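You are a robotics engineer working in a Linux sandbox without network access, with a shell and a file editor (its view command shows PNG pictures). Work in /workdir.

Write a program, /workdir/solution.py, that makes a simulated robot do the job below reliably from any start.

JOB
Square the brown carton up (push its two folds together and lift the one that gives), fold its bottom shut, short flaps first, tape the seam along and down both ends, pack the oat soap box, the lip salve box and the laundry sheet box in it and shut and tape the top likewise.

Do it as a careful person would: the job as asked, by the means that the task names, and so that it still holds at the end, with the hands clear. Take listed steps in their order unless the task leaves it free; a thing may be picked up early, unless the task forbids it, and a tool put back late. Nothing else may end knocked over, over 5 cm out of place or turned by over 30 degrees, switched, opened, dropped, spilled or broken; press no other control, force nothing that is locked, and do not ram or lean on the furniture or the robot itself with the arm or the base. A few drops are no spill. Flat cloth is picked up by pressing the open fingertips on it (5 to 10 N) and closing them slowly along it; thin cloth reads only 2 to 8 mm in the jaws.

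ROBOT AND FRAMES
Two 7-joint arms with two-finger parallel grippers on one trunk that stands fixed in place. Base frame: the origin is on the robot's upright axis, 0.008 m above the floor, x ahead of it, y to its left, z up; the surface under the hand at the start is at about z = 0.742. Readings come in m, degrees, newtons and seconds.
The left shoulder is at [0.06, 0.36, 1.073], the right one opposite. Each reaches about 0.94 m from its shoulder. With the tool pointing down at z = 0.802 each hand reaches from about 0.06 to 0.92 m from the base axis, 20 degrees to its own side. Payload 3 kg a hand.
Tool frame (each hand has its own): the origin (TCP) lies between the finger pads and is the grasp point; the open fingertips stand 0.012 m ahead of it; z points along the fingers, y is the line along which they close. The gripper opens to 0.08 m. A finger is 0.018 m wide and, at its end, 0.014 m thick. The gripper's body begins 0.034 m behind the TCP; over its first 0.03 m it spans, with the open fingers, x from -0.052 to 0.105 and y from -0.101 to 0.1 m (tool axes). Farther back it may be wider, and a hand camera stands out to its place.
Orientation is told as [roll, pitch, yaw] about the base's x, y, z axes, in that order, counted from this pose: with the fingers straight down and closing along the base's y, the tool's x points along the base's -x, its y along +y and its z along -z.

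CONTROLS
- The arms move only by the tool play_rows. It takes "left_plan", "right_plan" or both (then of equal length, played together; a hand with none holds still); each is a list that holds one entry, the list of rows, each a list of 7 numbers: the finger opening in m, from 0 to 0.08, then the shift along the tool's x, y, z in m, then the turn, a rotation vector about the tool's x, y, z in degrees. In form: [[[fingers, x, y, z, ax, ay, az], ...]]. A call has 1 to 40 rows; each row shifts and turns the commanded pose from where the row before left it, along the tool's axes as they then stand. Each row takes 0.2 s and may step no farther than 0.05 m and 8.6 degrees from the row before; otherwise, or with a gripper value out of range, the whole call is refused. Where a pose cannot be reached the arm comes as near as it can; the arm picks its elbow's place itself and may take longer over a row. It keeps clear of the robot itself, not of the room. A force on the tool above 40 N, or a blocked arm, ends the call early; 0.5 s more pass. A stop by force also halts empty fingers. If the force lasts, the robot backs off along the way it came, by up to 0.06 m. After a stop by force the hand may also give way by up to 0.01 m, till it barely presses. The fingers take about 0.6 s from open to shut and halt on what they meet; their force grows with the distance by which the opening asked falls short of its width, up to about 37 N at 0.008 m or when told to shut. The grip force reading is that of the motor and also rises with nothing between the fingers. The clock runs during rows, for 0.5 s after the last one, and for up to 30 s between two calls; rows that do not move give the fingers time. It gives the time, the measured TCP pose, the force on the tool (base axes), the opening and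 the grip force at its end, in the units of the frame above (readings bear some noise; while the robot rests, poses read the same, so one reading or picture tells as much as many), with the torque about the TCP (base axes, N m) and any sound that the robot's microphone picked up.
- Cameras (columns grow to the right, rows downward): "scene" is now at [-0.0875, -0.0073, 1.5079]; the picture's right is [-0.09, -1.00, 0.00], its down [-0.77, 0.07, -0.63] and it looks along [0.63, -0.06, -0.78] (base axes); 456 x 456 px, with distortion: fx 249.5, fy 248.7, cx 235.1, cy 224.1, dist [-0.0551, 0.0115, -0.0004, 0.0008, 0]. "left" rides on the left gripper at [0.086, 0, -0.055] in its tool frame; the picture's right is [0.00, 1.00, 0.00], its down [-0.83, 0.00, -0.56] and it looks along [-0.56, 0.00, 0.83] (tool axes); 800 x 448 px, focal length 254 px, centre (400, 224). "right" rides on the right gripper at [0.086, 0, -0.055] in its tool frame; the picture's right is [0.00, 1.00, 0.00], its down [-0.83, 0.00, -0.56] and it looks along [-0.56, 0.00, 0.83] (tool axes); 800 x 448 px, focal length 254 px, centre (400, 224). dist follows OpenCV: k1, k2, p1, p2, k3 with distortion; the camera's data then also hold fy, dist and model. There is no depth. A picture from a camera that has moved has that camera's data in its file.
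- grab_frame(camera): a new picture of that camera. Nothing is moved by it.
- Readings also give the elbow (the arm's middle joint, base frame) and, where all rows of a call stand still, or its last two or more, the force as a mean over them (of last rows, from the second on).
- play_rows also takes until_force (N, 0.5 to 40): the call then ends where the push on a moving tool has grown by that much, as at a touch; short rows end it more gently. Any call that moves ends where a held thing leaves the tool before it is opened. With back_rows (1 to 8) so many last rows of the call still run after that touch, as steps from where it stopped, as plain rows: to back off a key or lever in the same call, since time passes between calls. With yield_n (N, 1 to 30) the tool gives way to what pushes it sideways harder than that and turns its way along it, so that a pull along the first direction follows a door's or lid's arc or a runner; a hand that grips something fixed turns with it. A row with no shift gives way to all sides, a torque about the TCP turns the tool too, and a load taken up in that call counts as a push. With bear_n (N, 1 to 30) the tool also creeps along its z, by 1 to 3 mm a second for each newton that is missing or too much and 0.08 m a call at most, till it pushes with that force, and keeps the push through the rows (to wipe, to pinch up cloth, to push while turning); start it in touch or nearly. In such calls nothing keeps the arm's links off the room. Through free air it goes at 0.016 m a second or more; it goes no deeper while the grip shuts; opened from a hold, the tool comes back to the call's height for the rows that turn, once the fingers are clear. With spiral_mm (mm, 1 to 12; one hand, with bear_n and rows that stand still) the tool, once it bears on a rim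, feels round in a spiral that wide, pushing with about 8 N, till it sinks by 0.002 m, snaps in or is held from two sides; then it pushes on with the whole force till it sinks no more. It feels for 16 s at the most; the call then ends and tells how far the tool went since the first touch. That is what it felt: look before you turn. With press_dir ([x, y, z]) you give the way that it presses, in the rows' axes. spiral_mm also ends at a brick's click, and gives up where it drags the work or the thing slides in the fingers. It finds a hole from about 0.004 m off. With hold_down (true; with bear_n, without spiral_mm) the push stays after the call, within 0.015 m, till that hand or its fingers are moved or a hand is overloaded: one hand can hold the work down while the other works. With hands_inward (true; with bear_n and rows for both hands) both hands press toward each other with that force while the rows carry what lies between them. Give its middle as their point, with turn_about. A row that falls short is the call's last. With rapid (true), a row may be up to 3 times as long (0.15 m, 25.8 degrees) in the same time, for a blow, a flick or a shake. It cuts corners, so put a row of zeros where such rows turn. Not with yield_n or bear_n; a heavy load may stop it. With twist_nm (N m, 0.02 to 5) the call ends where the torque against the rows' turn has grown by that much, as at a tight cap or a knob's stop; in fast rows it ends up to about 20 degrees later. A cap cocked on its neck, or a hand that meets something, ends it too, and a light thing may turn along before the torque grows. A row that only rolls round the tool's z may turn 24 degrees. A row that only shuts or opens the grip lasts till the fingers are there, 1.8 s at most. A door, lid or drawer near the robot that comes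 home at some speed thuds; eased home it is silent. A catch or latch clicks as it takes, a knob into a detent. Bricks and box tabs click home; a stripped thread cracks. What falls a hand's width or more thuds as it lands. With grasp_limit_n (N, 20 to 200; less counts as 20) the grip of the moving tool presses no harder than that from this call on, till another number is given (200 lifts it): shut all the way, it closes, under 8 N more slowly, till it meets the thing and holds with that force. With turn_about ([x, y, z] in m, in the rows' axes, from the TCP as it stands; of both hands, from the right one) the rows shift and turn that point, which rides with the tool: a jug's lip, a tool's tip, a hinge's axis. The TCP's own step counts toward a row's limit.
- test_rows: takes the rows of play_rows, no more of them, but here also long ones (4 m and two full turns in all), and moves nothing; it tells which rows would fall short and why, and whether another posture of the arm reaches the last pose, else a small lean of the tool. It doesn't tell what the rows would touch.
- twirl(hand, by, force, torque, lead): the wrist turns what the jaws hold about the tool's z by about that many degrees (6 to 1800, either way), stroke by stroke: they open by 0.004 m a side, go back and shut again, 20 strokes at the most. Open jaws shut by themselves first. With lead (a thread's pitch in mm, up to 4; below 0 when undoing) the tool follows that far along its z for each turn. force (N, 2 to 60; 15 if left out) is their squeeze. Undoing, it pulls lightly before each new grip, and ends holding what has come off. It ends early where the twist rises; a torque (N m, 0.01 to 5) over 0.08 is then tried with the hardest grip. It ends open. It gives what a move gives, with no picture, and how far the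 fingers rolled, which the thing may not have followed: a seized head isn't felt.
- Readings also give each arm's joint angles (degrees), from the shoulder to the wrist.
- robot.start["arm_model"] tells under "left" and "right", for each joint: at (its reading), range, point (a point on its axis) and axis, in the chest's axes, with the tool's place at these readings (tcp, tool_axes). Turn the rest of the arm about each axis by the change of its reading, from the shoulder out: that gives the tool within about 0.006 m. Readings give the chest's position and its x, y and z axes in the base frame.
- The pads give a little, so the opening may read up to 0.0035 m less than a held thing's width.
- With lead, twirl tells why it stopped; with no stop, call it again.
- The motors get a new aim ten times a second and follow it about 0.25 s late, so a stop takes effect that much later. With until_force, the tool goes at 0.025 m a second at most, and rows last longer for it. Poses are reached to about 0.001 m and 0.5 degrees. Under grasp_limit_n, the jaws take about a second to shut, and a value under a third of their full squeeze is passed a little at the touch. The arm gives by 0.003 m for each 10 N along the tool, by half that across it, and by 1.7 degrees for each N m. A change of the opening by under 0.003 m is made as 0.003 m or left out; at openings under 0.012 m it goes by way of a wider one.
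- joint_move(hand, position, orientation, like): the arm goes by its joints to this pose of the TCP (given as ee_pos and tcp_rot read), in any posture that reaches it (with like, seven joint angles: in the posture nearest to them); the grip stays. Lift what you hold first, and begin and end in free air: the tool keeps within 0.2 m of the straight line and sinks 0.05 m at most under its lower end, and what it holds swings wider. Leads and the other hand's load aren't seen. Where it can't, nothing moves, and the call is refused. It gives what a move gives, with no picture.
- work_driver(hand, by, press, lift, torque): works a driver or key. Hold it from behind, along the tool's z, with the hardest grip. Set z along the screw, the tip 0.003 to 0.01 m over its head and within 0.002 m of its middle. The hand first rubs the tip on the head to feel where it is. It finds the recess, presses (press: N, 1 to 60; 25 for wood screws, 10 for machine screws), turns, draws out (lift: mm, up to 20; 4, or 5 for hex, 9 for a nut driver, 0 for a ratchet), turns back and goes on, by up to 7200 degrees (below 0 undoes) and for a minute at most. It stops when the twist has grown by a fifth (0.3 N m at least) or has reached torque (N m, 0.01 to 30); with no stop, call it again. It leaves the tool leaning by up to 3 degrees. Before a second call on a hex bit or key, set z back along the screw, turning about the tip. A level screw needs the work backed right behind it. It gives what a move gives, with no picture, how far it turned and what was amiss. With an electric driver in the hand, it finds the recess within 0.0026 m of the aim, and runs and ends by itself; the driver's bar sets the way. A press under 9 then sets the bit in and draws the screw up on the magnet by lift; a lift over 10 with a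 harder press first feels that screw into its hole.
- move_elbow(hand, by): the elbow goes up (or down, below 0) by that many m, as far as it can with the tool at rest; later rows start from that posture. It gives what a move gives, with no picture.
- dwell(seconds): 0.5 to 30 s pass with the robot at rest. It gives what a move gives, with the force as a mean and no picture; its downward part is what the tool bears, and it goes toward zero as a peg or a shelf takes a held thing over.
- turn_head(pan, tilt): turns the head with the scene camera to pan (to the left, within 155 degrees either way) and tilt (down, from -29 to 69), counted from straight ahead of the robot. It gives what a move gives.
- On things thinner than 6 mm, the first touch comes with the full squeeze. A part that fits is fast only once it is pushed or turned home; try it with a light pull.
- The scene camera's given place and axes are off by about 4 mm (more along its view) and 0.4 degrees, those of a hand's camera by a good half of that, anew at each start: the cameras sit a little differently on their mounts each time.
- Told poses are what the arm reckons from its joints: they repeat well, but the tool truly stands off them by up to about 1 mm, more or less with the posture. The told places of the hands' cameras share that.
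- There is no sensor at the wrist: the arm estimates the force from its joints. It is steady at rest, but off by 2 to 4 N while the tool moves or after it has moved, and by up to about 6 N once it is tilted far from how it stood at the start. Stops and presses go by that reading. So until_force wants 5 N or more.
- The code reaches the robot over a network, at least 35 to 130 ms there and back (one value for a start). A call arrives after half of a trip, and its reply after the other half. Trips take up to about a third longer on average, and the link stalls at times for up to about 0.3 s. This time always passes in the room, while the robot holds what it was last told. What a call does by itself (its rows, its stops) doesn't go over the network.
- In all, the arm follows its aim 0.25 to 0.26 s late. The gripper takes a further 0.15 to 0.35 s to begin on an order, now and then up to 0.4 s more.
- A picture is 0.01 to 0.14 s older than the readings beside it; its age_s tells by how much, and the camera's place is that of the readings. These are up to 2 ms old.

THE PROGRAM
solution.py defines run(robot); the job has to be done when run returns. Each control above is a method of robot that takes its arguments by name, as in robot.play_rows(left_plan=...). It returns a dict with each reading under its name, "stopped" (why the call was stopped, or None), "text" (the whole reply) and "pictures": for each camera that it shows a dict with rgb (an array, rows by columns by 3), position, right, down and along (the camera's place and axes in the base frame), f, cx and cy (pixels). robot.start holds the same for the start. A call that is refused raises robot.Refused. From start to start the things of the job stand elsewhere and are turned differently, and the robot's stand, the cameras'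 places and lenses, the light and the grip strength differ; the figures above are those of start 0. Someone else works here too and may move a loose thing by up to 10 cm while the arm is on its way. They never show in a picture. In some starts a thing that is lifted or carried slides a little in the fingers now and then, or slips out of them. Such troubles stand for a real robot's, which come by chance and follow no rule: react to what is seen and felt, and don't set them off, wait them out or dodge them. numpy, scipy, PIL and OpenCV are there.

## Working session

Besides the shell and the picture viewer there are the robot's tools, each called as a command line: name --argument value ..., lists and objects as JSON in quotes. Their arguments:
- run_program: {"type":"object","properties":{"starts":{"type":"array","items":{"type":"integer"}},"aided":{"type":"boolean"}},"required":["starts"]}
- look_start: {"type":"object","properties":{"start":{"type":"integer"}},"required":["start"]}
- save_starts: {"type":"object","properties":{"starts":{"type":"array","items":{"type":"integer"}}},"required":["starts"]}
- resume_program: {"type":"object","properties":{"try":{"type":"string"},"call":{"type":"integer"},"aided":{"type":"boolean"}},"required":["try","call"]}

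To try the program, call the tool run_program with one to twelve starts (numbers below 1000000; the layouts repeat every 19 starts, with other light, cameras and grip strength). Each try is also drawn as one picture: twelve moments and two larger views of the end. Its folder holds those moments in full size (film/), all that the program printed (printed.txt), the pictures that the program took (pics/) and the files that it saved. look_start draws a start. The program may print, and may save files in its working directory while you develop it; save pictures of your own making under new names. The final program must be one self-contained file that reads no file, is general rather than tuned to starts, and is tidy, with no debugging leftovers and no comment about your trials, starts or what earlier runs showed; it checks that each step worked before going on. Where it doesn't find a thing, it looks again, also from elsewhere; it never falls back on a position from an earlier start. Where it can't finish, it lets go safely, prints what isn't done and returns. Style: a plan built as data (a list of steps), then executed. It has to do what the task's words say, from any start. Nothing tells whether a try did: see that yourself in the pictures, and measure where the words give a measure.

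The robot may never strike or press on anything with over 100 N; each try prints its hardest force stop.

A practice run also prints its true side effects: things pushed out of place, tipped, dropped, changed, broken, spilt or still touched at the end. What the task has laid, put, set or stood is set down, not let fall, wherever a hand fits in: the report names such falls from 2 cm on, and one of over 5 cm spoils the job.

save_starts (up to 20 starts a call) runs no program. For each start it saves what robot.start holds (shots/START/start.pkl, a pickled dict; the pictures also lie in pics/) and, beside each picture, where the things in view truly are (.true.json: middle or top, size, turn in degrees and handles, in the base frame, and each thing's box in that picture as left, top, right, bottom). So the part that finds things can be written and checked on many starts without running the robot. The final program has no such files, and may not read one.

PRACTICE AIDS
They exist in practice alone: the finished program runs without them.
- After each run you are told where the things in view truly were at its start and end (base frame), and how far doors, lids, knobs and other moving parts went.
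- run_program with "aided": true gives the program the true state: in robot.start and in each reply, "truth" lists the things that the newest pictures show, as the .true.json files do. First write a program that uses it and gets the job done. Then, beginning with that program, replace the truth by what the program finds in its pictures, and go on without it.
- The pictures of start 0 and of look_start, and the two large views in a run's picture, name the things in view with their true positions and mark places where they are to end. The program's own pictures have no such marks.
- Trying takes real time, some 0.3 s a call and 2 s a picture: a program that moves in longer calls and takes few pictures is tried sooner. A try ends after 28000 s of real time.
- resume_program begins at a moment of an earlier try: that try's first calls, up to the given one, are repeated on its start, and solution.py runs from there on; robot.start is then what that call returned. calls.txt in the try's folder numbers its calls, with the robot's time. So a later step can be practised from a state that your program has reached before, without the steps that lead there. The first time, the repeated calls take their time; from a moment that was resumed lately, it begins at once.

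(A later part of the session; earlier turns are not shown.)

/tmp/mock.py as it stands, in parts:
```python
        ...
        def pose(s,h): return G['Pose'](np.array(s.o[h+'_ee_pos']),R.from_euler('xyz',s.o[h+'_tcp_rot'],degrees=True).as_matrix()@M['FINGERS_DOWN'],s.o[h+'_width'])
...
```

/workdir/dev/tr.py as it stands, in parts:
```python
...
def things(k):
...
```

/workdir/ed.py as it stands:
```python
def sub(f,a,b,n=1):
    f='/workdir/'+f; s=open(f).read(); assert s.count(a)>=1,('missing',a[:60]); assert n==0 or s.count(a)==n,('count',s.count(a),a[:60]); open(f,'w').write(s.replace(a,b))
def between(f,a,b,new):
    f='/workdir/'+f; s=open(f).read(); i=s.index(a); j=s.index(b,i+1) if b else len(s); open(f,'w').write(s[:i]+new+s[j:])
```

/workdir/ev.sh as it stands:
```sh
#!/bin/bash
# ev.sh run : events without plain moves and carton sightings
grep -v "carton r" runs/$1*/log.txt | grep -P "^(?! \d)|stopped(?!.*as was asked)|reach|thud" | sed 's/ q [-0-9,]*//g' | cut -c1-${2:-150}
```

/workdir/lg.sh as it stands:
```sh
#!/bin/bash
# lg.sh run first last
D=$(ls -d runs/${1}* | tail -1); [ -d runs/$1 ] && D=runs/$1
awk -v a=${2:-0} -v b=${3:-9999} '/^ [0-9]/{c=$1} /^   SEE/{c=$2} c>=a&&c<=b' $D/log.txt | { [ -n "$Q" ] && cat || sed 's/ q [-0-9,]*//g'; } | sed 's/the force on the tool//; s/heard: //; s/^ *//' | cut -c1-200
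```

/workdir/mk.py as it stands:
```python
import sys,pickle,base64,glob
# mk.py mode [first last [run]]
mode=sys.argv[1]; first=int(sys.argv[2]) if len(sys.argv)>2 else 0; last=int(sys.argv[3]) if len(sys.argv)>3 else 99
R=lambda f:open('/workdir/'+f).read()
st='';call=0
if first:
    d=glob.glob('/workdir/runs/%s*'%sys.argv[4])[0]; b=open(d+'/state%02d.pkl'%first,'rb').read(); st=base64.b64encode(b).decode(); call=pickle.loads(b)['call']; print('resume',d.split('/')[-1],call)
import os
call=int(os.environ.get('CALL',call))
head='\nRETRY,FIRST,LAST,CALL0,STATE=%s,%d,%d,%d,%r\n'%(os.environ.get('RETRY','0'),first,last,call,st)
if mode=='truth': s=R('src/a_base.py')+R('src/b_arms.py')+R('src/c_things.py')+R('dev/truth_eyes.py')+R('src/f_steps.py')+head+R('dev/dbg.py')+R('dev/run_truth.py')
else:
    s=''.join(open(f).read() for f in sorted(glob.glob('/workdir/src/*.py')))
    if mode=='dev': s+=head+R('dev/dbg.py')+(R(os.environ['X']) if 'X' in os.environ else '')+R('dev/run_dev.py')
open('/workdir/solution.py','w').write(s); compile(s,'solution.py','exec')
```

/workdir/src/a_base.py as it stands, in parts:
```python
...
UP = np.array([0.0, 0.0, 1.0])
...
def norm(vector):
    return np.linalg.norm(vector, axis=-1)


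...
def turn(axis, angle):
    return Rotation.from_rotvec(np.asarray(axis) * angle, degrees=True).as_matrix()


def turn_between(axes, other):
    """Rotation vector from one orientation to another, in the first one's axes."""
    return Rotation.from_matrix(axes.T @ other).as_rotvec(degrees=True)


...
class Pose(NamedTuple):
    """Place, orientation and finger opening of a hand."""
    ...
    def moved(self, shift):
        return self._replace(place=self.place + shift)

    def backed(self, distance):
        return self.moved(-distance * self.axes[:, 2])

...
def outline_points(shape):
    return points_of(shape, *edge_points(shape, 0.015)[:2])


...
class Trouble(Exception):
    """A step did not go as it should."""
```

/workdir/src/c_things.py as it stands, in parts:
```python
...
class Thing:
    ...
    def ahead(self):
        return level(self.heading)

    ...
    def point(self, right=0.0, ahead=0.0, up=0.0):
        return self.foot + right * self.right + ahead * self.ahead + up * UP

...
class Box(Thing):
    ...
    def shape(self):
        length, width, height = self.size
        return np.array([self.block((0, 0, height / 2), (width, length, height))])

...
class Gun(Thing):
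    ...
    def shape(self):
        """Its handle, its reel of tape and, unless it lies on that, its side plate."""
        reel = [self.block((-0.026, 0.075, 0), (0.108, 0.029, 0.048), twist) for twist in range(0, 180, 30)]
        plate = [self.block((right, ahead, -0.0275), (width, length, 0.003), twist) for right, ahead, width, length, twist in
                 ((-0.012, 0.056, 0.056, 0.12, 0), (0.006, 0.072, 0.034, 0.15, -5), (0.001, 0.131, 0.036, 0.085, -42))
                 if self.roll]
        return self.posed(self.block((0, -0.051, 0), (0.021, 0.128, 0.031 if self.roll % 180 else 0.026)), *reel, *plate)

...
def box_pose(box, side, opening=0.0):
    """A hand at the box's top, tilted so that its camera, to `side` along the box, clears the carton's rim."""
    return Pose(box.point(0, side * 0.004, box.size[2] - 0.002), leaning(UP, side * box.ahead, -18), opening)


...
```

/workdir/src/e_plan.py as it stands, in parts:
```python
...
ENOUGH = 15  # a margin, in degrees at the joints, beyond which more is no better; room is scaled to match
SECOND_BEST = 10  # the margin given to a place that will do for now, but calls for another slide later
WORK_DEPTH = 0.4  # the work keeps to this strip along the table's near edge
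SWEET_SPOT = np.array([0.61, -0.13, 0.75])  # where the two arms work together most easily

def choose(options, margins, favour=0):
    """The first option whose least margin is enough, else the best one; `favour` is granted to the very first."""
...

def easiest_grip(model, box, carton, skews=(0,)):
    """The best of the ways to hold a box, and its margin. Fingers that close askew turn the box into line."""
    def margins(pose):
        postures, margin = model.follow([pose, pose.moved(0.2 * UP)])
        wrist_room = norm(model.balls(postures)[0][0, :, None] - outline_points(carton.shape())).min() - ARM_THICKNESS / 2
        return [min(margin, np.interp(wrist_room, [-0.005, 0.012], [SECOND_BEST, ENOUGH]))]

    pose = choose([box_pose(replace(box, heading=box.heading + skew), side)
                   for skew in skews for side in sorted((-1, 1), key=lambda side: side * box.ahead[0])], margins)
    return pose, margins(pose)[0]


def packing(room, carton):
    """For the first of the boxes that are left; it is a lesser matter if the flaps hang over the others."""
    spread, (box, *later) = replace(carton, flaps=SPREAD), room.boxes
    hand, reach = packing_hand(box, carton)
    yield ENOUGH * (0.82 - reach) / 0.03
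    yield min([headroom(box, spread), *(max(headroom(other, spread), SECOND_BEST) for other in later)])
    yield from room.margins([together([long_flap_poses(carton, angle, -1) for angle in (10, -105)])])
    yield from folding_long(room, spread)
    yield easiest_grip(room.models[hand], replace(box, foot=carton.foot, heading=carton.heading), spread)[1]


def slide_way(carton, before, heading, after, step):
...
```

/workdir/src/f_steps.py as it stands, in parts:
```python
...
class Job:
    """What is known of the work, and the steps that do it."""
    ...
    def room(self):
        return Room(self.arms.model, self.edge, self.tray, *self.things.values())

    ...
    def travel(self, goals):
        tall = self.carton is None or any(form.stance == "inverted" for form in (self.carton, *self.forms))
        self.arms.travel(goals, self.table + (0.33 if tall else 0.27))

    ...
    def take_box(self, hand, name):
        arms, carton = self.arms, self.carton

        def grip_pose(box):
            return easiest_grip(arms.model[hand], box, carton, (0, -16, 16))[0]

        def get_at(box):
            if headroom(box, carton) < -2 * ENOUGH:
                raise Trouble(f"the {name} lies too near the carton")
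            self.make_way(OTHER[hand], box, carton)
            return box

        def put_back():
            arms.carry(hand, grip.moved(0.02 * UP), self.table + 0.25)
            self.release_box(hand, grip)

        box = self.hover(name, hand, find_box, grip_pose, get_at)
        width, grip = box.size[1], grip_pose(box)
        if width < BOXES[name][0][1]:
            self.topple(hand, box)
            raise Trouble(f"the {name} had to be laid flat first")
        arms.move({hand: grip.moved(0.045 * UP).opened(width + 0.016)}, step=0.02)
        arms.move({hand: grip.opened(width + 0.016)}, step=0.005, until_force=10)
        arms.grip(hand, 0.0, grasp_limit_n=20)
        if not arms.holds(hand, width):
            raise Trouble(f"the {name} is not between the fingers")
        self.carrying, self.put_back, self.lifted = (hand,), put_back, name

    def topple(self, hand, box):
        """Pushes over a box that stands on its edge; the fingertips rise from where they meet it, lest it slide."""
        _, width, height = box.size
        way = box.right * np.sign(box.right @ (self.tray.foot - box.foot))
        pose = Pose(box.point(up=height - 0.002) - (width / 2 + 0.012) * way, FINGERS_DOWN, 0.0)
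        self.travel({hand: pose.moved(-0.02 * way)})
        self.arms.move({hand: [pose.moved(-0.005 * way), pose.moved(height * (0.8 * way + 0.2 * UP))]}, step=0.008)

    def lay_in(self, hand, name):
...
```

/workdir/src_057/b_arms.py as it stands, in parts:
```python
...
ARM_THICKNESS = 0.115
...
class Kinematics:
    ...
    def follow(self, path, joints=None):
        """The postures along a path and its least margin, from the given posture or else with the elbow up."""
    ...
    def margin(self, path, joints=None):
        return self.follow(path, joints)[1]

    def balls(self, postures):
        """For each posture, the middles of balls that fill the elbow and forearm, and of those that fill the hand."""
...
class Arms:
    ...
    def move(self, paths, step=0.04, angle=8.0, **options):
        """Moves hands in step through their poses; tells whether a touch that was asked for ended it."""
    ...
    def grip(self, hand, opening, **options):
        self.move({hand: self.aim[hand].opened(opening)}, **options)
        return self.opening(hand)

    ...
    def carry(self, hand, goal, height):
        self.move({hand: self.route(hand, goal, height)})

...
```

resume_program --try "063_start56" --call 127 --aided true

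```text
start 56: the program ran to its end; ended at 517 s after 115 calls; force stops 1, the hardest at 40 N; side effects: none; picture: runs/068_start56/film.png
truly, at the start (base frame, m): brown carton middle [0.559, -0.207, 0.746], turned -59.0 degrees; oat soap box middle [0.503, 0.209, 0.764], turned -131.0 degrees; brown carton inside top [0.521, -0.23, 0.823], turned -59.0 degrees; lip salve box middle [0.562, 0.149, 0.759], turned -140.0 degrees; laundry sheet box middle [0.619, 0.093, 0.763], turned -133.0 degrees; toiletries tray middle [0.559, 0.152, 0.749], turned -135.0 degrees; brown carton left bottom flap middle [0.468, -0.221, 0.753], turned to 0.0 degrees (shut 90.0, open 0.0); brown carton front bottom flap middle [0.483, -0.253, 0.746], turned to 0.0 degrees (shut 90.0, open 0.0); brown carton back bottom flap middle [0.56, -0.382, 0.755], turned to 0.0 degrees (shut 90.0, open 0.0); brown carton left wall middle [0.541, -0.177, 0.753], turned to 2.0 degrees (shut 90.0, open 0.0); brown carton back wall middle [0.636, -0.336, 0.755], turned to 178.0 degrees (shut 90.0, open 0.0); brown carton left top flap middle [0.613, -0.133, 0.753], turned to 0.0 degrees (shut 90.0, open 0.0); brown carton front top flap middle [0.635, -0.161, 0.746], turned to 0.0 degrees (shut 90.0, open 0.0); brown carton back top flap middle [0.712, -0.29, 0.755], turned to 0.0 degrees (shut 90.0, open 0.0); red tape gun middle [0.679, -0.523, 0.773], turned -3.0 degrees
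truly, at the end (base frame, m): brown carton middle [0.533, -0.276, 0.871], turned -20.0 degrees; oat soap box middle [0.503, 0.209, 0.764], turned -131.0 degrees; brown carton inside top [0.56, -0.204, 0.916], turned -20.0 degrees; lip salve box middle [0.562, 0.149, 0.759], turned -140.0 degrees; laundry sheet box middle [0.619, 0.093, 0.763], turned -133.0 degrees; brown carton front bottom flap middle [0.544, -0.248, 0.945], turned to 51.9 degrees (shut 90.0, open 0.0); brown carton left bottom flap middle [0.492, -0.18, 0.919], turned to 88.4 degrees (shut 90.0, open 0.0); brown carton right bottom flap middle [0.631, -0.229, 0.919], turned to 88.8 degrees (shut 90.0, open 0.0); toiletries tray middle [0.559, 0.152, 0.749], turned -135.0 degrees; brown carton back bottom flap middle [0.58, -0.162, 0.945], turned to 51.9 degrees (shut 90.0, open 0.0); brown carton front top flap middle [0.534, -0.275, 0.782], turned to 1.1 degrees (shut 90.0, open 0.0); brown carton left wall middle [0.457, -0.166, 0.871], turned to 88.2 degrees (shut 90.0, open 0.0); brown carton right wall middle [0.667, -0.243, 0.871], turned to 88.2 degrees (shut 90.0, open 0.0); red tape gun middle [0.682, -0.521, 0.773], turned -3.0 degrees
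truly, parts that move: brown carton left bottom flap turns from 90 (shut) to 0 (open) degrees: 0 at the start, 0 to 88.4 on the way, 88.4 at the end; brown carton front bottom flap turns from 90 (shut) to 0 (open) degrees: 0 at the start, 0 to 52 on the way, 51.9 at the end; brown carton back bottom flap turns from 90 (shut) to 0 (open) degrees: 0 at the start, 0 to 52 on the way, 51.9 at the end; brown carton left wall turns from 90 (shut) to 0 (open) degrees: 2 at the start, 2 to 88.2 on the way, 88.2 at the end; brown carton back wall turns from 90 (shut) to 0 (open) degrees: 178 at the start, 91.8 to 178 on the way, 91.8 at the end; brown carton left top flap turns from 90 (shut) to 0 (open) degrees: 0 at the start, 0 to 0.1 on the way, 0.1 at the end; brown carton front top flap turns from 90 (shut) to 0 (open) degrees: 0 at the start, 0 to 1.1 on the way, 1.1 at the end; brown carton back top flap turns from 90 (shut) to 0 (open) degrees: 0 at the start, 0 to 0.4 on the way, 0.4 at the end
```

```bash
cd /workdir && ./ev.sh 068 120; ./lg.sh 068_start56 158 162 | cut -c1-100
```

```text
STEP 8 x call 127 t277
   SEE 130 gun r0.16 true (641,-537,744) -3.0 roll 0 err 0,-1,1/-0.0 q0.74,0.93
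NOTE slide 0.03484027902630638
   SEE 165 gun r0.3 true (437,-404,744) -20.0 roll 0 err 1,-2,1/-0.0 q0.88,0.88
   SEE 168 gun r0.16 true (437,-404,744) -20.0 roll 0 err 0,-0,1/0.3 q0.73,0.93
   SEE 180 gun r0.16 true (642,-537,744) -3.0 roll 0 err 0,-0,1/0.1 q0.75,0.95
NOTE slide 0.043368608481827865
 210 t451 | r 568,-419,813 F -1,-1,-1 w29.9 stopped in row 1 (right hand): the force on the tool passed its limit at 40 
TROUBLE 210 stopped in row 1 (right hand): the force on the tool passed its limit at 40 N (the readings are from after t
   SEE 230 gun r0.3 true (471,-456,744) -50.0 roll 0 err -1,-0,1/0.3 q0.81,0.91
   SEE 233 gun r0.16 true (471,-456,744) -50.0 roll 0 err -1,1,1/0.4 q0.92,0.92
STOPPED
158 t336 | r 545,-328,854 F -1,-2,-1 w30.4
159 t343 | r 545,-328,813 F -1,-2,-1 w30.2 stopped in row 33 (right hand):  changed by as much as wa
160 t345 | r 546,-328,813 F -1,-2,6 w30.2
161 t348 | r 511,-421,812 F 1,2,6 w30.5
162 t350 | r 510,-421,1076 F -0,-1,-2 w30.4
```

```bash
cd /workdir && export OMP_NUM_THREADS=1 && cat > dev/x6.py <<'E'
_li = Job.lay_in; _D = [(0.1, 0, 0), (0.11, 80, 0), None, (0.07, 0, 0.06), None, (0.17, 0, 'c')]
def _lay(self, hand, name):
    arms = self.arms; d = _D.pop(0) if _D else None
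    if not d: return _li(self, hand, name)
    box = self.things[name]; p = arms.aim[hand]
    if d[2] == 'c': q = easiest_grip(arms.model[hand], Box(self.carton.point(up=d[0]), self.carton.heading, box.size, name), self.carton)[0]
    else: q = max((Pose(p.place + d[0] * UP + d[2] * self.tray.ahead, turn(box.ahead, s * d[1]) @ p.axes, 0.0) for s in (1, -1)), key=lambda q: arms.model[hand].margin([q]))
    arms.carry(hand, q, self.table + 0.25); arms.grip(hand, 0.08); arms.move({hand: arms.aim[hand].backed(0.03)}); arms.grip(hand, 0)
    raise Trouble('dropped %s' % (d,))
Job.lay_in = _lay
E
RETRY=1 X=dev/x6.py python3 mk.py dev 10 16 063_start56
```

```text
resume 063_start56 249
```

resume_program --try "063_start56" --call 249 --aided true

```text
start 56: the program ran to its end; ended at 902 s after 221 calls; force stops 6, the hardest at 56 N; side effects: oat soap box was dropped, not set down; oat soap box was let fall 10 cm into its place; picture: runs/069_start56/film.png
truly, at the start (base frame, m): brown carton middle [0.559, -0.207, 0.746], turned -59.0 degrees; oat soap box middle [0.503, 0.209, 0.764], turned -131.0 degrees; brown carton inside top [0.521, -0.23, 0.823], turned -59.0 degrees; lip salve box middle [0.562, 0.149, 0.759], turned -140.0 degrees; laundry sheet box middle [0.619, 0.093, 0.763], turned -133.0 degrees; toiletries tray middle [0.559, 0.152, 0.749], turned -135.0 degrees; brown carton left bottom flap middle [0.468, -0.221, 0.753], turned to 0.0 degrees (shut 90.0, open 0.0); brown carton front bottom flap middle [0.483, -0.253, 0.746], turned to 0.0 degrees (shut 90.0, open 0.0); brown carton back bottom flap middle [0.56, -0.382, 0.755], turned to 0.0 degrees (shut 90.0, open 0.0); brown carton left wall middle [0.541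, -0.177, 0.753], turned to 2.0 degrees (shut 90.0, open 0.0); brown carton back wall middle [0.636, -0.336, 0.755], turned to 178.0 degrees (shut 90.0, open 0.0); brown carton left top flap middle [0.613, -0.133, 0.753], turned to 0.0 degrees (shut 90.0, open 0.0); brown carton front top flap middle [0.635, -0.161, 0.746], turned to 0.0 degrees (shut 90.0, open 0.0); brown carton back top flap middle [0.712, -0.29, 0.755], turned to 0.0 degrees (shut 90.0, open 0.0); red tape gun middle [0.679, -0.523, 0.773], turned -3.0 degrees
truly, at the end (base frame, m): brown carton middle [0.566, -0.276, 0.797], turned 160.0 degrees; oat soap box middle [0.55, 0.2, 0.776], turned -133.0 degrees; lip salve box middle [0.564, 0.148, 0.759], turned -142.0 degrees; laundry sheet box middle [0.619, 0.093, 0.763], turned -133.0 degrees; brown carton front top flap middle [0.555, -0.307, 0.867], turned to -59.9 degrees (shut 90.0, open 0.0); toiletries tray middle [0.56, 0.152, 0.749], turned -135.0 degrees; brown carton right top flap middle [0.485, -0.165, 0.882], turned to 0.0 degrees (shut 90.0, open 0.0); red tape gun middle [0.68, -0.523, 0.773], turned -3.0 degrees; brown carton left top flap middle [0.695, -0.242, 0.882], turned to 0.1 degrees (shut 90.0, open 0.0)
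truly, parts that move: brown carton left bottom flap turns from 90 (shut) to 0 (open) degrees: 0 at the start, 0 to 90 on the way, 89.9 at the end; brown carton front bottom flap turns from 90 (shut) to 0 (open) degrees: 0 at the start, 0 to 90.3 on the way, 90.2 at the end; brown carton back bottom flap turns from 90 (shut) to 0 (open) degrees: 0 at the start, 0 to 90.3 on the way, 90.2 at the end; brown carton left wall turns from 90 (shut) to 0 (open) degrees: 2 at the start, 2 to 88.2 on the way, 88.1 at the end; brown carton back wall turns from 90 (shut) to 0 (open) degrees: 178 at the start, 91.8 to 178 on the way, 91.9 at the end; brown carton left top flap turns from 90 (shut) to 0 (open) degrees: 0 at the start, 0 to 0.1 on the way, 0.1 at the end; brown carton front top flap turns from 90 (shut) to 0 (open) degrees: 0 at the start, -103 to 1.2 on the way, -59.9 at the end; brown carton back top flap turns from 90 (shut) to 0 (open) degrees: 0 at the start, -101.4 to 1.1 on the way, -58.8 at the end
```

```bash
cd /workdir && ./ev.sh 069 120 | grep -v "^PRINT Could"
```

```text
STEP 10 pack the oat soap box call 249 t502
   CHOSE [] m13#0 0s
   SEE 267 box r0.16 true (503,209,748) -131.0 err -1,-0,1/-0.3 q0.61,0.96
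 272 t551 | r 506,212,879 F 0,-1,-2 w80.0 heard: thud
TROUBLE 10 #274 pack _lay dropped (0.1, 0, 0)
STEP 10 pack the oat soap box call 289 t580
   CHOSE [] m13#0 0s
   SEE 293 box r0.16 true (503,208,748) -131.0 err -1,0,1/-0.4 q0.65,0.96
TROUBLE 10 #300 pack _lay dropped (0.11, 80, 0)
STEP 10 pack the oat soap box call 315 t630
   CHOSE [] m13#0 0s
   SEE 319 box r0.16 true (529,211,748) -138.0 err NONE 
   SEE 322 box r0.6 true (529,211,748) -138.0 err NONE 
   SEE 324 box r0.6 true (529,211,748) -138.0 err NONE 
   SEE 326 box r0.6 true (529,211,748) -138.0 err NONE 
   SEE 328 box r0.6 true (529,211,748) -138.0 err -4,10,1/-8.4 q0.49,0.94
   SEE 332 box r0.16 true (529,211,748) -138.0 err -1,-0,1/-0.5 FORM 88,32,55 q0.40,0.94
   SEE 337 box r0.16 true (529,211,748) -138.0 err -1,-0,1/-0.6 FORM 88,32,55 q0.30,0.93
 340 t674 | r 496,245,816 F -0,-1,1 w60.1 stopped in row 6 (right hand): the force on the tool passed its limit at 56 N 
TROUBLE 10 #340 pack take_box topple travel travel stopped in row 6 (right hand): the force on the tool passed its limit
STEP 10 pack the oat soap box call 355 t698
   CHOSE [] m13#0 0s
   SEE 359 box r0.16 true (530,210,748) -138.0 err -2,0,1/-0.1 FORM 88,32,55 q0.30,0.93
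 362 t715 | r 496,244,815 F 0,-1,0 w58.7 stopped in row 6 (right hand): the force on the tool passed its limit at 53 N (
TROUBLE 10 #362 pack take_box topple travel travel stopped in row 6 (right hand): the force on the tool passed its limit
STEP 10 pack the oat soap box call 377 t737
   CHOSE [] m13#0 0s
   SEE 381 box r0.16 true (530,207,748) -135.0 err -1,-0,1/0.0 FORM 88,32,55 q0.31,0.93
   SEE 386 box r0.16 true (530,207,748) -135.0 err -1,-1,1/-0.2 FORM 88,32,55 q0.29,0.94
 389 t761 | r 494,239,815 F -1,-1,3 w56.1 stopped in row 6 (right hand): the force on the tool passed its limit at 49 N 
TROUBLE 10 #389 pack take_box topple travel travel stopped in row 6 (right hand): the force on the tool passed its limit
STEP 10 pack the oat soap box call 404 t784
   CHOSE [] m13#0 0s
   SEE 408 box r0.16 true (530,205,748) -134.0 err -1,-1,1/0.1 FORM 88,32,55 q0.32,0.93
 412 t804 | r 521,212,815 F -3,-1,3 w22.2 stopped in row 7 (right hand): the force on the tool passed its limit at 48 N 
TROUBLE 10 #412 pack take_box topple stopped in row 7 (right hand): the force on the tool passed its limit at 48 N (the 
STEP 10 pack the oat soap box call 427 t827
   CHOSE [] m13#0 0s
   SEE 431 box r0.16 true (550,200,748) -133.0 err -0,0,1/-0.3 FORM 88,32,55 q0.43,0.95
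   SEE 436 box r0.16 true (550,200,748) -133.0 err -1,-0,1/0.1 FORM 88,32,55 q0.32,0.92
 439 t851 | r 513,230,815 F -1,-2,4 w56.0 stopped in row 6 (right hand): the force on the tool passed its limit at 48 N 
TROUBLE 10 #439 pack take_box topple travel travel stopped in row 6 (right hand): the force on the tool passed its limit
STEP 10 pack the oat soap box call 454 t873
   CHOSE [] m13#0 0s
   SEE 458 box r0.16 true (550,200,748) -133.0 err -0,-1,1/0.2 FORM 88,32,55 q0.31,0.93
 461 t892 | r 514,231,815 F 0,1,0 w62.6 stopped in row 6 (right hand): the force on the tool passed its limit at 40 N (t
TROUBLE 10 #461 pack take_box topple travel travel stopped in row 6 (right hand): the force on the tool passed its limit
PRINT Not done: pack the oat soap box; pack the lip salve box; pack the laundry sheet box; fold the top's short flaps; f
END t902
```

```bash
cd /workdir && export OMP_NUM_THREADS=1 && python3 - <<'E'
from ed import *
sub('src/f_steps.py','''        self.travel({hand: pose.moved(-0.02 * way)})
        self.arms.move({hand: [pose.moved(-0.005 * way), pose.moved(height * (0.8 * way + 0.2 * UP))]}, step=0.008)
''','''        self.travel({hand: pose.moved(0.05 * UP - 0.015 * way)})
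        self.arms.grip(hand, 0.0)
        self.arms.move({hand: [pose.moved(-0.015 * way), pose, pose.moved(height * (0.7 * way + 0.2 * UP))]}, step=0.006)
''')
sub('dev/x6.py','[(0.1, 0, 0), (0.11','[(0.11')
E
RETRY=1 X=dev/x6.py python3 mk.py dev 10 16 063_start56
```

```text
resume 063_start56 249
```

resume_program --try "063_start56" --call 249 --aided true

```text
start 56: the program ran to its end; ended at 854 s after 224 calls; force stops 0; side effects: oat soap box was dropped, not set down; oat soap box was let fall 9 cm into its place; picture: runs/070_start56/film.png
truly, at the start (base frame, m): brown carton middle [0.559, -0.207, 0.746], turned -59.0 degrees; oat soap box middle [0.503, 0.209, 0.764], turned -131.0 degrees; brown carton inside top [0.521, -0.23, 0.823], turned -59.0 degrees; lip salve box middle [0.562, 0.149, 0.759], turned -140.0 degrees; laundry sheet box middle [0.619, 0.093, 0.763], turned -133.0 degrees; toiletries tray middle [0.559, 0.152, 0.749], turned -135.0 degrees; brown carton left bottom flap middle [0.468, -0.221, 0.753], turned to 0.0 degrees (shut 90.0, open 0.0); brown carton front bottom flap middle [0.483, -0.253, 0.746], turned to 0.0 degrees (shut 90.0, open 0.0); brown carton back bottom flap middle [0.56, -0.382, 0.755], turned to 0.0 degrees (shut 90.0, open 0.0); brown carton left wall middle [0.541, -0.177, 0.753], turned to 2.0 degrees (shut 90.0, open 0.0); brown carton back wall middle [0.636, -0.336, 0.755], turned to 178.0 degrees (shut 90.0, open 0.0); brown carton left top flap middle [0.613, -0.133, 0.753], turned to 0.0 degrees (shut 90.0, open 0.0); brown carton front top flap middle [0.635, -0.161, 0.746], turned to 0.0 degrees (shut 90.0, open 0.0); brown carton back top flap middle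 [0.712, -0.29, 0.755], turned to 0.0 degrees (shut 90.0, open 0.0); red tape gun middle [0.679, -0.523, 0.773], turned -3.0 degrees
truly, at the end (base frame, m): brown carton middle [0.566, -0.277, 0.797], turned 160.0 degrees; oat soap box middle [0.51, 0.19, 0.764], turned -141.0 degrees; lip salve box middle [0.563, 0.149, 0.759], turned -140.0 degrees; laundry sheet box middle [0.618, 0.093, 0.763], turned -133.0 degrees; toiletries tray middle [0.559, 0.153, 0.749], turned -135.0 degrees; brown carton back top flap middle [0.626, -0.1, 0.867], turned to -59.1 degrees (shut 90.0, open 0.0); brown carton right top flap middle [0.485, -0.165, 0.882], turned to 0.0 degrees (shut 90.0, open 0.0); brown carton back wall middle [0.615, -0.131, 0.797], turned to 91.9 degrees (shut 90.0, open 0.0); brown carton right wall middle [0.485, -0.165, 0.797], turned to 88.1 degrees (shut 90.0, open 0.0); brown carton right bottom flap middle [0.521, -0.177, 0.75], turned to 89.9 degrees (shut 90.0, open 0.0); orange t-shirt middle [0.877, 0.28, 0.78], its own corners (two of the hem, then the upper outer ends) [[0.887, 0.201, 0.75], [0.874, 0.273, 0.75], [0.972, 0.335, 0.75], [0.804, 0.22, 0.75]], the middle of its top edge [0.894, 0.365, 0.754], 21% lying open
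truly, parts that move: brown carton left bottom flap turns from 90 (shut) to 0 (open) degrees: 0 at the start, 0 to 89.9 on the way, 89.9 at the end; brown carton front bottom flap turns from 90 (shut) to 0 (open) degrees: 0 at the start, 0 to 90.2 on the way, 90.2 at the end; brown carton back bottom flap turns from 90 (shut) to 0 (open) degrees: 0 at the start, 0 to 90.2 on the way, 90.2 at the end; brown carton left wall turns from 90 (shut) to 0 (open) degrees: 2 at the start, 2 to 88.1 on the way, 88.1 at the end; brown carton back wall turns from 90 (shut) to 0 (open) degrees: 178 at the start, 91.9 to 178 on the way, 91.9 at the end; brown carton left top flap turns from 90 (shut) to 0 (open) degrees: 0 at the start, 0 to 0.1 on the way, 0.1 at the end; brown carton front top flap turns from 90 (shut) to 0 (open) degrees: 0 at the start, -103.6 to 0.9 on the way, -60.2 at the end; brown carton back top flap turns from 90 (shut) to 0 (open) degrees: 0 at the start, -101.8 to 1 on the way, -59.1 at the end
```

```bash
cd /workdir && ./ev.sh 070 120 | grep -v "^PRINT Could\|CHOSE"
```

```text
STEP 10 pack the oat soap box call 249 t502
   SEE 267 box r0.16 true (503,209,748) -131.0 err -1,-0,1/-0.5 q0.63,0.96
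TROUBLE 10 #274 pack _lay dropped (0.11, 80, 0)
STEP 10 pack the oat soap box call 289 t581
   SEE 293 box r0.16 true (524,176,748) -139.0 err -3,1,1/0.2 q0.70,0.79
   SEE 298 box r0.16 true (524,176,748) -139.0 err -17,-8,1/-1.5 FORM 55,32,88 q0.49,0.81
   SEE 303 box r0.16 true (524,176,748) -139.0 err NONE 
   SEE 306 box r0.6 true (524,176,748) -139.0 err NONE 
   SEE 308 box r0.6 true (524,176,748) -139.0 err NONE 
   SEE 310 box r0.6 true (524,176,748) -139.0 err NONE 
   SEE 312 box r0.6 true (524,176,748) -139.0 err 5,-11,1/0.3 q0.44,0.76
   SEE 316 box r0.16 true (524,176,748) -139.0 err -11,-8,1/-2.1 FORM 55,32,88 q0.47,0.86
   SEE 321 box r0.16 true (524,176,748) -139.0 err 0,0,1/1.3 FORM 88,55,54 q0.37,0.81
TROUBLE 10 #321 pack take_box hover the oat soap box does not stay in its place
STEP 10 pack the oat soap box call 335 t647
   SEE 339 box r0.16 true (524,176,748) -139.0 err NONE 
   SEE 342 box r0.6 true (524,176,748) -139.0 err NONE 
   SEE 344 box r0.6 true (524,176,748) -139.0 err NONE 
   SEE 346 box r0.6 true (524,176,748) -139.0 err NONE 
   SEE 348 box r0.6 true (524,176,748) -139.0 err 5,-9,1/-1.6 q0.42,0.76
   SEE 352 box r0.16 true (524,176,748) -139.0 err -12,-7,1/-1.0 FORM 55,32,88 q0.44,0.85
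   SEE 357 box r0.16 true (524,176,748) -139.0 err 0,0,1/2.1 FORM 88,55,54 q0.37,0.81
   SEE 362 box r0.16 true (524,176,748) -139.0 err NONE 
   SEE 365 box r0.6 true (524,176,748) -139.0 err NONE 
   SEE 367 box r0.6 true (524,176,748) -139.0 err NONE 
   SEE 369 box r0.6 true (524,176,748) -139.0 err NONE 
   SEE 371 box r0.6 true (524,176,748) -139.0 err 5,-8,1/-3.6 q0.43,0.76
   SEE 375 box r0.16 true (524,176,748) -139.0 err -16,-9,1/-2.1 FORM 55,32,88 q0.50,0.84
TROUBLE 10 #375 pack take_box hover the oat soap box does not stay in its place
STEP 10 pack the oat soap box call 389 t732
   SEE 393 box r0.16 true (524,176,748) -139.0 err NONE 
   SEE 396 box r0.6 true (524,176,748) -139.0 err NONE 
   SEE 398 box r0.6 true (524,176,748) -139.0 err NONE 
   SEE 400 box r0.6 true (524,176,748) -139.0 err NONE 
   SEE 402 box r0.6 true (524,176,748) -139.0 err 5,-9,1/-1.2 q0.46,0.76
   SEE 405 box r0.16 true (524,176,748) -139.0 err -12,-7,1/-1.6 FORM 55,32,88 q0.47,0.89
   SEE 410 box r0.16 true (524,176,748) -139.0 err -0,1,1/1.8 FORM 88,55,54 q0.39,0.80
   SEE 415 box r0.16 true (524,176,748) -139.0 err -1,-0,1/-0.8 FORM 88,55,54 q0.37,0.94
TROUBLE 10 #418 pack take_box the oat soap box is not between the fingers
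STEP 10 pack the oat soap box call 433 t806
   SEE 437 box r0.16 true (510,190,748) -141.0 err 0,0,1/-0.9 q0.53,0.96
   SEE 442 box r0.16 true (510,190,748) -141.0 err 1,-0,1/-0.2 q0.83,0.98
 443 t828 | r 512,190,834 F -1,-1,-1 w70.9 right hand out of reach, approached as far as the arm can: row 20 (row 20: jo
TROUBLE 10 #443 pack take_box the right hand could not reach its pose
 449 t832 | r 509,181,876 F -1,-1,-2 w80.0 right hand out of reach, approached as far as the arm can: row 1 (row 1: join
NOTE refused 449 joint_move left it found no way there; nothing moved
 450 t835 | l 440,277,1106 F -1,0,2 w80.0 left hand out of reach, approached as far as the arm can: row 13 (row 13: the 
 451 t836 | l 440,277,1106 F -1,-0,2 w80.0 | r 509,181,876 F -1,-1,-2 w80.0 right hand out of reach, approached as far a
 452 t837 | l 440,277,1106 F -1,-0,2 w80.0 | r 509,181,876 F -1,-1,-2 w80.0 right hand out of reach, approached as far a
 455 t840 | r 504,173,915 F -1,-1,-2 w80.0 right hand out of reach, approached as far as the arm can: row 1 (row 1: join
NOTE refused 455 joint_move left it found no way there; nothing moved
 456 t841 | l 440,273,1121 F -0,0,1 w80.0 left hand out of reach, approached as far as the arm can: row 5 (row 5: the ar
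 457 t842 | l 440,273,1121 F -0,0,1 w80.0 | r 504,173,915 F -1,-1,-3 w80.0 right hand out of reach, approached as far as
 458 t843 | l 440,273,1121 F -0,0,1 w80.0 | r 504,173,915 F -1,-1,-3 w80.0 right hand out of reach, approached as far as
 461 t846 | r 500,164,947 F -2,-1,-3 w80.0 right hand out of reach, approached as far as the arm can: row 1 (row 1: join
NOTE refused 461 joint_move left it found no way there; nothing moved
 462 t847 | l 440,273,1151 F -2,0,1 w80.0 left hand out of reach, approached as far as the arm can: row 2 (row 2: the ar
 463 t848 | l 440,273,1151 F -2,-0,1 w80.0 | r 500,164,947 F -2,-1,-3 w80.0 right hand out of reach, approached as far a
 464 t849 | l 440,273,1151 F -2,-0,1 w80.0 | r 500,164,947 F -2,-1,-3 w80.0 right hand out of reach, approached as far a
 467 t852 | r 495,155,981 F -1,-1,-3 w80.0 right hand out of reach, approached as far as the arm can: row 1 (row 1: join
NOTE refused 467 joint_move left it found no way there; nothing moved
 468 t853 | l 440,273,1171 F -1,0,1 w80.0 left hand out of reach, approached as far as the arm can: row 2 (row 2: the ar
 469 t854 | l 440,273,1172 F -1,0,1 w80.0 | r 495,155,981 F -1,-1,-3 w80.0 right hand out of reach, approached as far as
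PRINT Not done: pack the oat soap box; pack the lip salve box; pack the laundry sheet box; fold the top's short flaps; f
END t854
```

```bash
cd /workdir && Q=1 ./lg.sh 070_start56 434 452 | sed 's/hand out of reach, approached as far as the arm can/SHORT/' | cut -c1-200; grep -A3 "^ 443 " runs/070_start56/log.txt | head -1 | cut -c60-400;  Q=1 ./lg.sh 070_start56 262 270 | cut -c1-120
```

```text
434 t808 | l 440,516,1105 F -1,-0,1 w80.0 q -30,-26,7,140,3,66,-25
435 t812 | r 526,178,1015 F 1,-2,-3 w80.0 q 42,24,9,101,-10,39,-164
436 t814 | r 527,178,916 F -0,-1,-3 w80.0 q 42,32,8,103,-14,28,-161
SEE 437 box r0.16 true (510,190,748) -141.0 err 0,0,1/-0.9 q0.53,0.96
438 t815 | l 440,530,1105 F -2,-0,2 w80.0 q -30,-24,6,139,3,66,-26
439 t816 | r 527,178,1015 F -1,0,-2 w80.0 q 41,24,9,101,-10,39,-164
440 t821 | r 481,156,1015 F 1,-0,0 w80.0 q 47,37,3,71,2,90,12
441 t822 | r 507,188,895 F 1,0,-0 w80.0 q 48,53,4,61,1,84,12
SEE 442 box r0.16 true (510,190,748) -141.0 err 1,-0,1/-0.2 q0.83,0.98
443 t828 | r 512,190,834 F -1,-1,-1 w70.9 q 102,70,-67,96,89,56,119 right SHORT: row 20 (row 20: joint 7 at its end (1 is at the shoulder); short by 0.003
TROUBLE 10 #443 pack take_box the right hand could not reach its pose
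PRINT Could not pack the oat soap box: the right hand could not reach its pose
447 t830 | l 440,530,1105 F -1,-0,1 w80.0 q -30,-24,6,139,3,66,-26 | r 512,190,834 F -1,-1,-1 w80.0 q 102,70,-66,96,89,56,119
448 t831 | l 440,530,1135 F -1,0,1 w80.0 q -30,-26,5,135,2,70,-26 | r 509,180,863 F -1,-1,-2 w80.0 q 104,67,-68,99,86,57,119
449 t832 | r 509,181,876 F -1,-1,-2 w80.0 q 107,72,-75,99,90,62,119 right SHORT: row 1 (row 1: joint 7 at its end (1 is at the shoulder); short by 0.025 m
NOTE refused 449 joint_move left it found no way there; nothing moved
450 t835 | l 440,277,1106 F -1,0,2 w80.0 q -17,-33,26,142,15,69,-0 left SHORT: row 13 (row 13: the arm would meet the other arm; short by 0.007 m and 0.0 
451 t836 | l 440,277,1106 F -1,-0,2 w80.0 q -17,-33,25,142,15,69,-1 | r 509,181,876 F -1,-1,-2 w80.0 q 107,72,-74,99,90,62,119 right SHORT: row 1 (row 1: 
452 t837 | l 440,277,1106 F -1,-0,2 w80.0 q -17,-33,25,142,15,69,-1 | r 509,181,876 F -1,-1,-2 w80.0 q 107,72,-74,99,90,62,119 right SHORT: row 1 (row 1: 
PRINT Could not pack the oat soap box: the right hand could not reach its pose
89,56,119 right hand out of reach, approached as far as the arm can: row 20 (row 20: joint 7 at its end (1 is at the shoulder); short by 0.003 m and 5.0 degrees
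SEE 263 carton r0.25 true (590,-204,744) 69.5 upr c91.9 f0,0,-60,-59 err -1,1,1/0.3 c1 f0,-0,-1,-2 q0.73,0.82
264 t534 | l 439,550,1105 F -0,0,1 w80.0 q -32,-23,5,138,2,65,-28
265 t537 | r 507,213,1015 F -1,-2,-2 w80.0 q 35,27,20,96,-15,41,-168
266 t539 | r 506,213,894 F 0,-2,-3 w80.0 q 37,37,17,99,-21,28,-164
SEE 267 box r0.16 true (503,209,748) -131.0 err -1,-0,1/-0.5 q0.63,0.96
268 t541 | r 505,213,825 F -1,-1,-2 w70.9 q 40,44,12,98,-23,22,-161
269 t544 | r 505,213,778 F 1,-1,-1 w70.9 q 41,50,11,95,-24,19,-159
270 t546 | r 505,213,779 F 1,0,-1 w53.4 q 41,50,11,96,-25,18,-159
```

```bash
cd /workdir && export OMP_NUM_THREADS=1 && python3 - <<'E'
from ed import *
between('src/e_plan.py','def easiest_grip','def packing(','''def box_grips(box, skews):
    """The ways to hold a box. Fingers that close askew turn it into line."""
    return [box_pose(replace(box, heading=box.heading + skew), side)
            for skew in skews for side in sorted((-1, 1), key=lambda side: side * box.ahead[0])]


def easiest_grip(model, box, carton, skews=(0,)):
    """The best way to hold a box, and its margin."""
    def margins(pose):
        postures, margin = model.follow([pose, pose.moved(0.2 * UP)])
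        wrist_room = norm(model.balls(postures)[0][0, :, None] - outline_points(carton.shape())).min() - ARM_THICKNESS / 2
        return [min(margin, np.interp(wrist_room, [-0.005, 0.012], [SECOND_BEST, ENOUGH]))]

    pose = choose(box_grips(box, skews), margins)
    return pose, margins(pose)[0]


''')
sub('src/e_plan.py','''heading=carton.heading), spread)[1]
''','''heading=carton.heading), spread)[1]
    yield easiest_grip(room.models[hand], box, spread, SKEWS)[1]
''')
sub('src/e_plan.py','''SWEET_SPOT = np''','''SKEWS = (0, -16, 16)  # so far askew the fingers may close on a box
SWEET_SPOT = np''')
sub('src/f_steps.py','box, carton, (0, -16, 16))[0]','box, carton, SKEWS)[0]')
sub('src/f_steps.py','''        width, grip = box.size[1], grip_pose(box)
''','''        width = box.size[1]
        grip = min(box_grips(box, SKEWS), key=lambda pose: norm(turn_between(pose.axes, arms.aim[hand].axes)))
''')
E
RETRY=1 python3 mk.py dev && (timeout 550 python3 dev/mock.py 18 16 | tail -4 & timeout 550 python3 dev/mock.py 15 2 | tail -4; wait)
```

```text
18 t830 END t830 
16 t837 END t837 
15 t819 END t819 
2 t875 END t875 
```

```bash
cd /workdir && grep -n "pressed\|TROUBLE\|taped" runs/063_start58/log.txt | cut -c1-90; grep "SEE.*carton r0\.[0-9]" runs/063_start58/log.txt | awk '{print $2,$12,$NF}' | tr '\n' ';' | cut -c1-1300; n=$(grep -B14 "pressed 0,1,1" runs/063_start58/log.txt | head -1 | awk '{print $1}'); echo; grep -B12 "pressed 0,1,1" runs/063_start58/log.txt | sed 's/ q [-0-9,]*//g; s/| l [-0-9,]* F [-0-9,]* w[0-9.]* *//' | cut -c1-100
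```

```text
16:TROUBLE 1 #16 feel_table approach_carton the carton has been moved
173:TROUBLE 8 #167 tape lay_tape the right hand could not reach its pose
222:TROUBLE 8 #219 tape lay_tape the right hand could not reach its pose
277:   pressed 1,1,1
285:NOTE pressed 0,1,1
308:   pressed 1,1,1,1,1,1,1,1,1
320:   pressed 1,1,1
341:   taped 1.00
344:   taped 1.00
359:NOTE taped 0.00
538:   pressed 1,1,1
546:NOTE pressed 0,1,1
569:   pressed 1,1,1,1,1,1,1,1,1
582:   pressed 1,1,1
604:   taped 1.00
6 -5,1,-0/0.6 q0.65,0.67;16  q0.70,0.89;46 -1,-3,-0/-0.1 q0.68,0.89;50  q0.69,0.89;61  q0.70,0.89;80 NONE NONE;80 0,-4,-0/-0.2 q0.63,0.89;97 NONE NONE;97 NONE NONE;97 1,-2,-0/-0.0 q0.60,0.88;97 1,-2,-0/-0.0 q0.60,0.88;112 NONE NONE;112 -1,-2,-0/0.5 q0.57,0.85;125 0,-3,-0/0.6 q0.57,0.79;125 -0,-3,-0/0.5 q0.58,0.80;139 1,-2,-0/0.4 q0.59,0.92;151 -0,-2,-0/0.1 q0.60,0.91;159 -5,0,-0/1.5 q0.64,0.85;189 -1,-2,-0/0.1 q0.65,0.85;189 -1,-2,-0/0.1 q0.64,0.89;203 0,-2,-0/0.4 q0.63,0.90;211 -4,-0,-0/1.6 q0.61,0.90;241 -1,-2,-0/0.1 q0.64,0.86;241 -1,-2,-0/0.1 q0.66,0.91;255 -0,-2,-0/0.1 q0.60,0.87;263 -4,0,-0/1.3 q0.61,0.88;337 0,-2,-0/0.7 q0.72,0.84;337 0,-1,-0/0.5 q0.67,0.74;353 -0,-2,-0/0.0 q0.64,0.86;367 0,-2,-0/0.4 q0.57,0.79;391 0,-2,-0/0.3 q0.57,0.82;415 0,-2,-0/0.4 q0.53,0.81;435 0,-2,-0/0.3 q0.49,0.81;449 1,-2,-0/-0.3 q0.58,0.87;461 -0,-2,-0/-0.2 q0.53,0.84;475 -1,-2,-0/-0.2 q0.51,0.82;488 -0,-2,-0/-0.0 q0.58,0.90;488 -0,-2,-0/-0.0 q0.59,0.89;502 -1,-2,-0/0.4 q0.65,0.87;515 -1,-2,-0/0.1 q0.63,0.92;523 -5,-0,-0/0.3 q0.77,0.89;599 -1,-3,-0/0.5 q0.78,0.95;599 -1,-3,-0/0.5 q0.78,0.82;

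 274 t596 | r 718,-42,1093 F -1,1,-7 w22.3 heard: rip
 275 t598 | r 718,-42,1093 F -1,1,-6 w22.3
 276 t599 | r 717,-41,1113 F 0,-2,-6 w22.3 heard: rip
 277 t600 
   pressed 1,1,1
 278 t603 | r 710,-44,1134 F -1,-2,0 w22.0 heard: rip
 279 t604 | r 698,-48,1134 F -3,-0,7 w22.0
 280 t605 | r 697,-48,1134 F -3,-0,7 w22.0
 281 t606 | r 679,-55,1134 F -2,0,8 w22.0 heard: rip
 282 t608 | r 679,-55,1134 F -2,0,8 w22.0
 283 t609 | r 662,-62,1134 F -2,0,6 w22.0 heard: rip
 284 t610 
NOTE pressed 0,1,1
--
 534 t1107 | r 766,-116,1020 F -0,0,-7 w22.3 heard: rip
 535 t1108 | r 766,-116,1020 F -0,0,-7 w22.3
 536 t1109 | r 766,-116,1038 F -1,-1,-7 w22.3 heard: rip
 537 t1110 | r 766,-116,1038 F -1,-1,-6 w22.3
   pressed 1,1,1
 538 t1113 | r 758,-116,1059 F -2,-2,2 w22.0 heard: rip
 539 t1114 | r 745,-118,1059 F -3,-0,7 w22.0
 540 t1115 | r 745,-118,1059 F -2,0,8 w22.0
 541 t1117 | r 727,-122,1059 F -2,-1,6 w22.0 heard: rip
 542 t1118 | r 727,-122,1059 F -3,-1,7 w22.0
 543 t1119 | r 708,-126,1059 F -2,-1,8 w22.0 heard: rip
 544 t1120 | r 708,-126,1059 F -2,-1,9 w22.0
NOTE pressed 0,1,1
```

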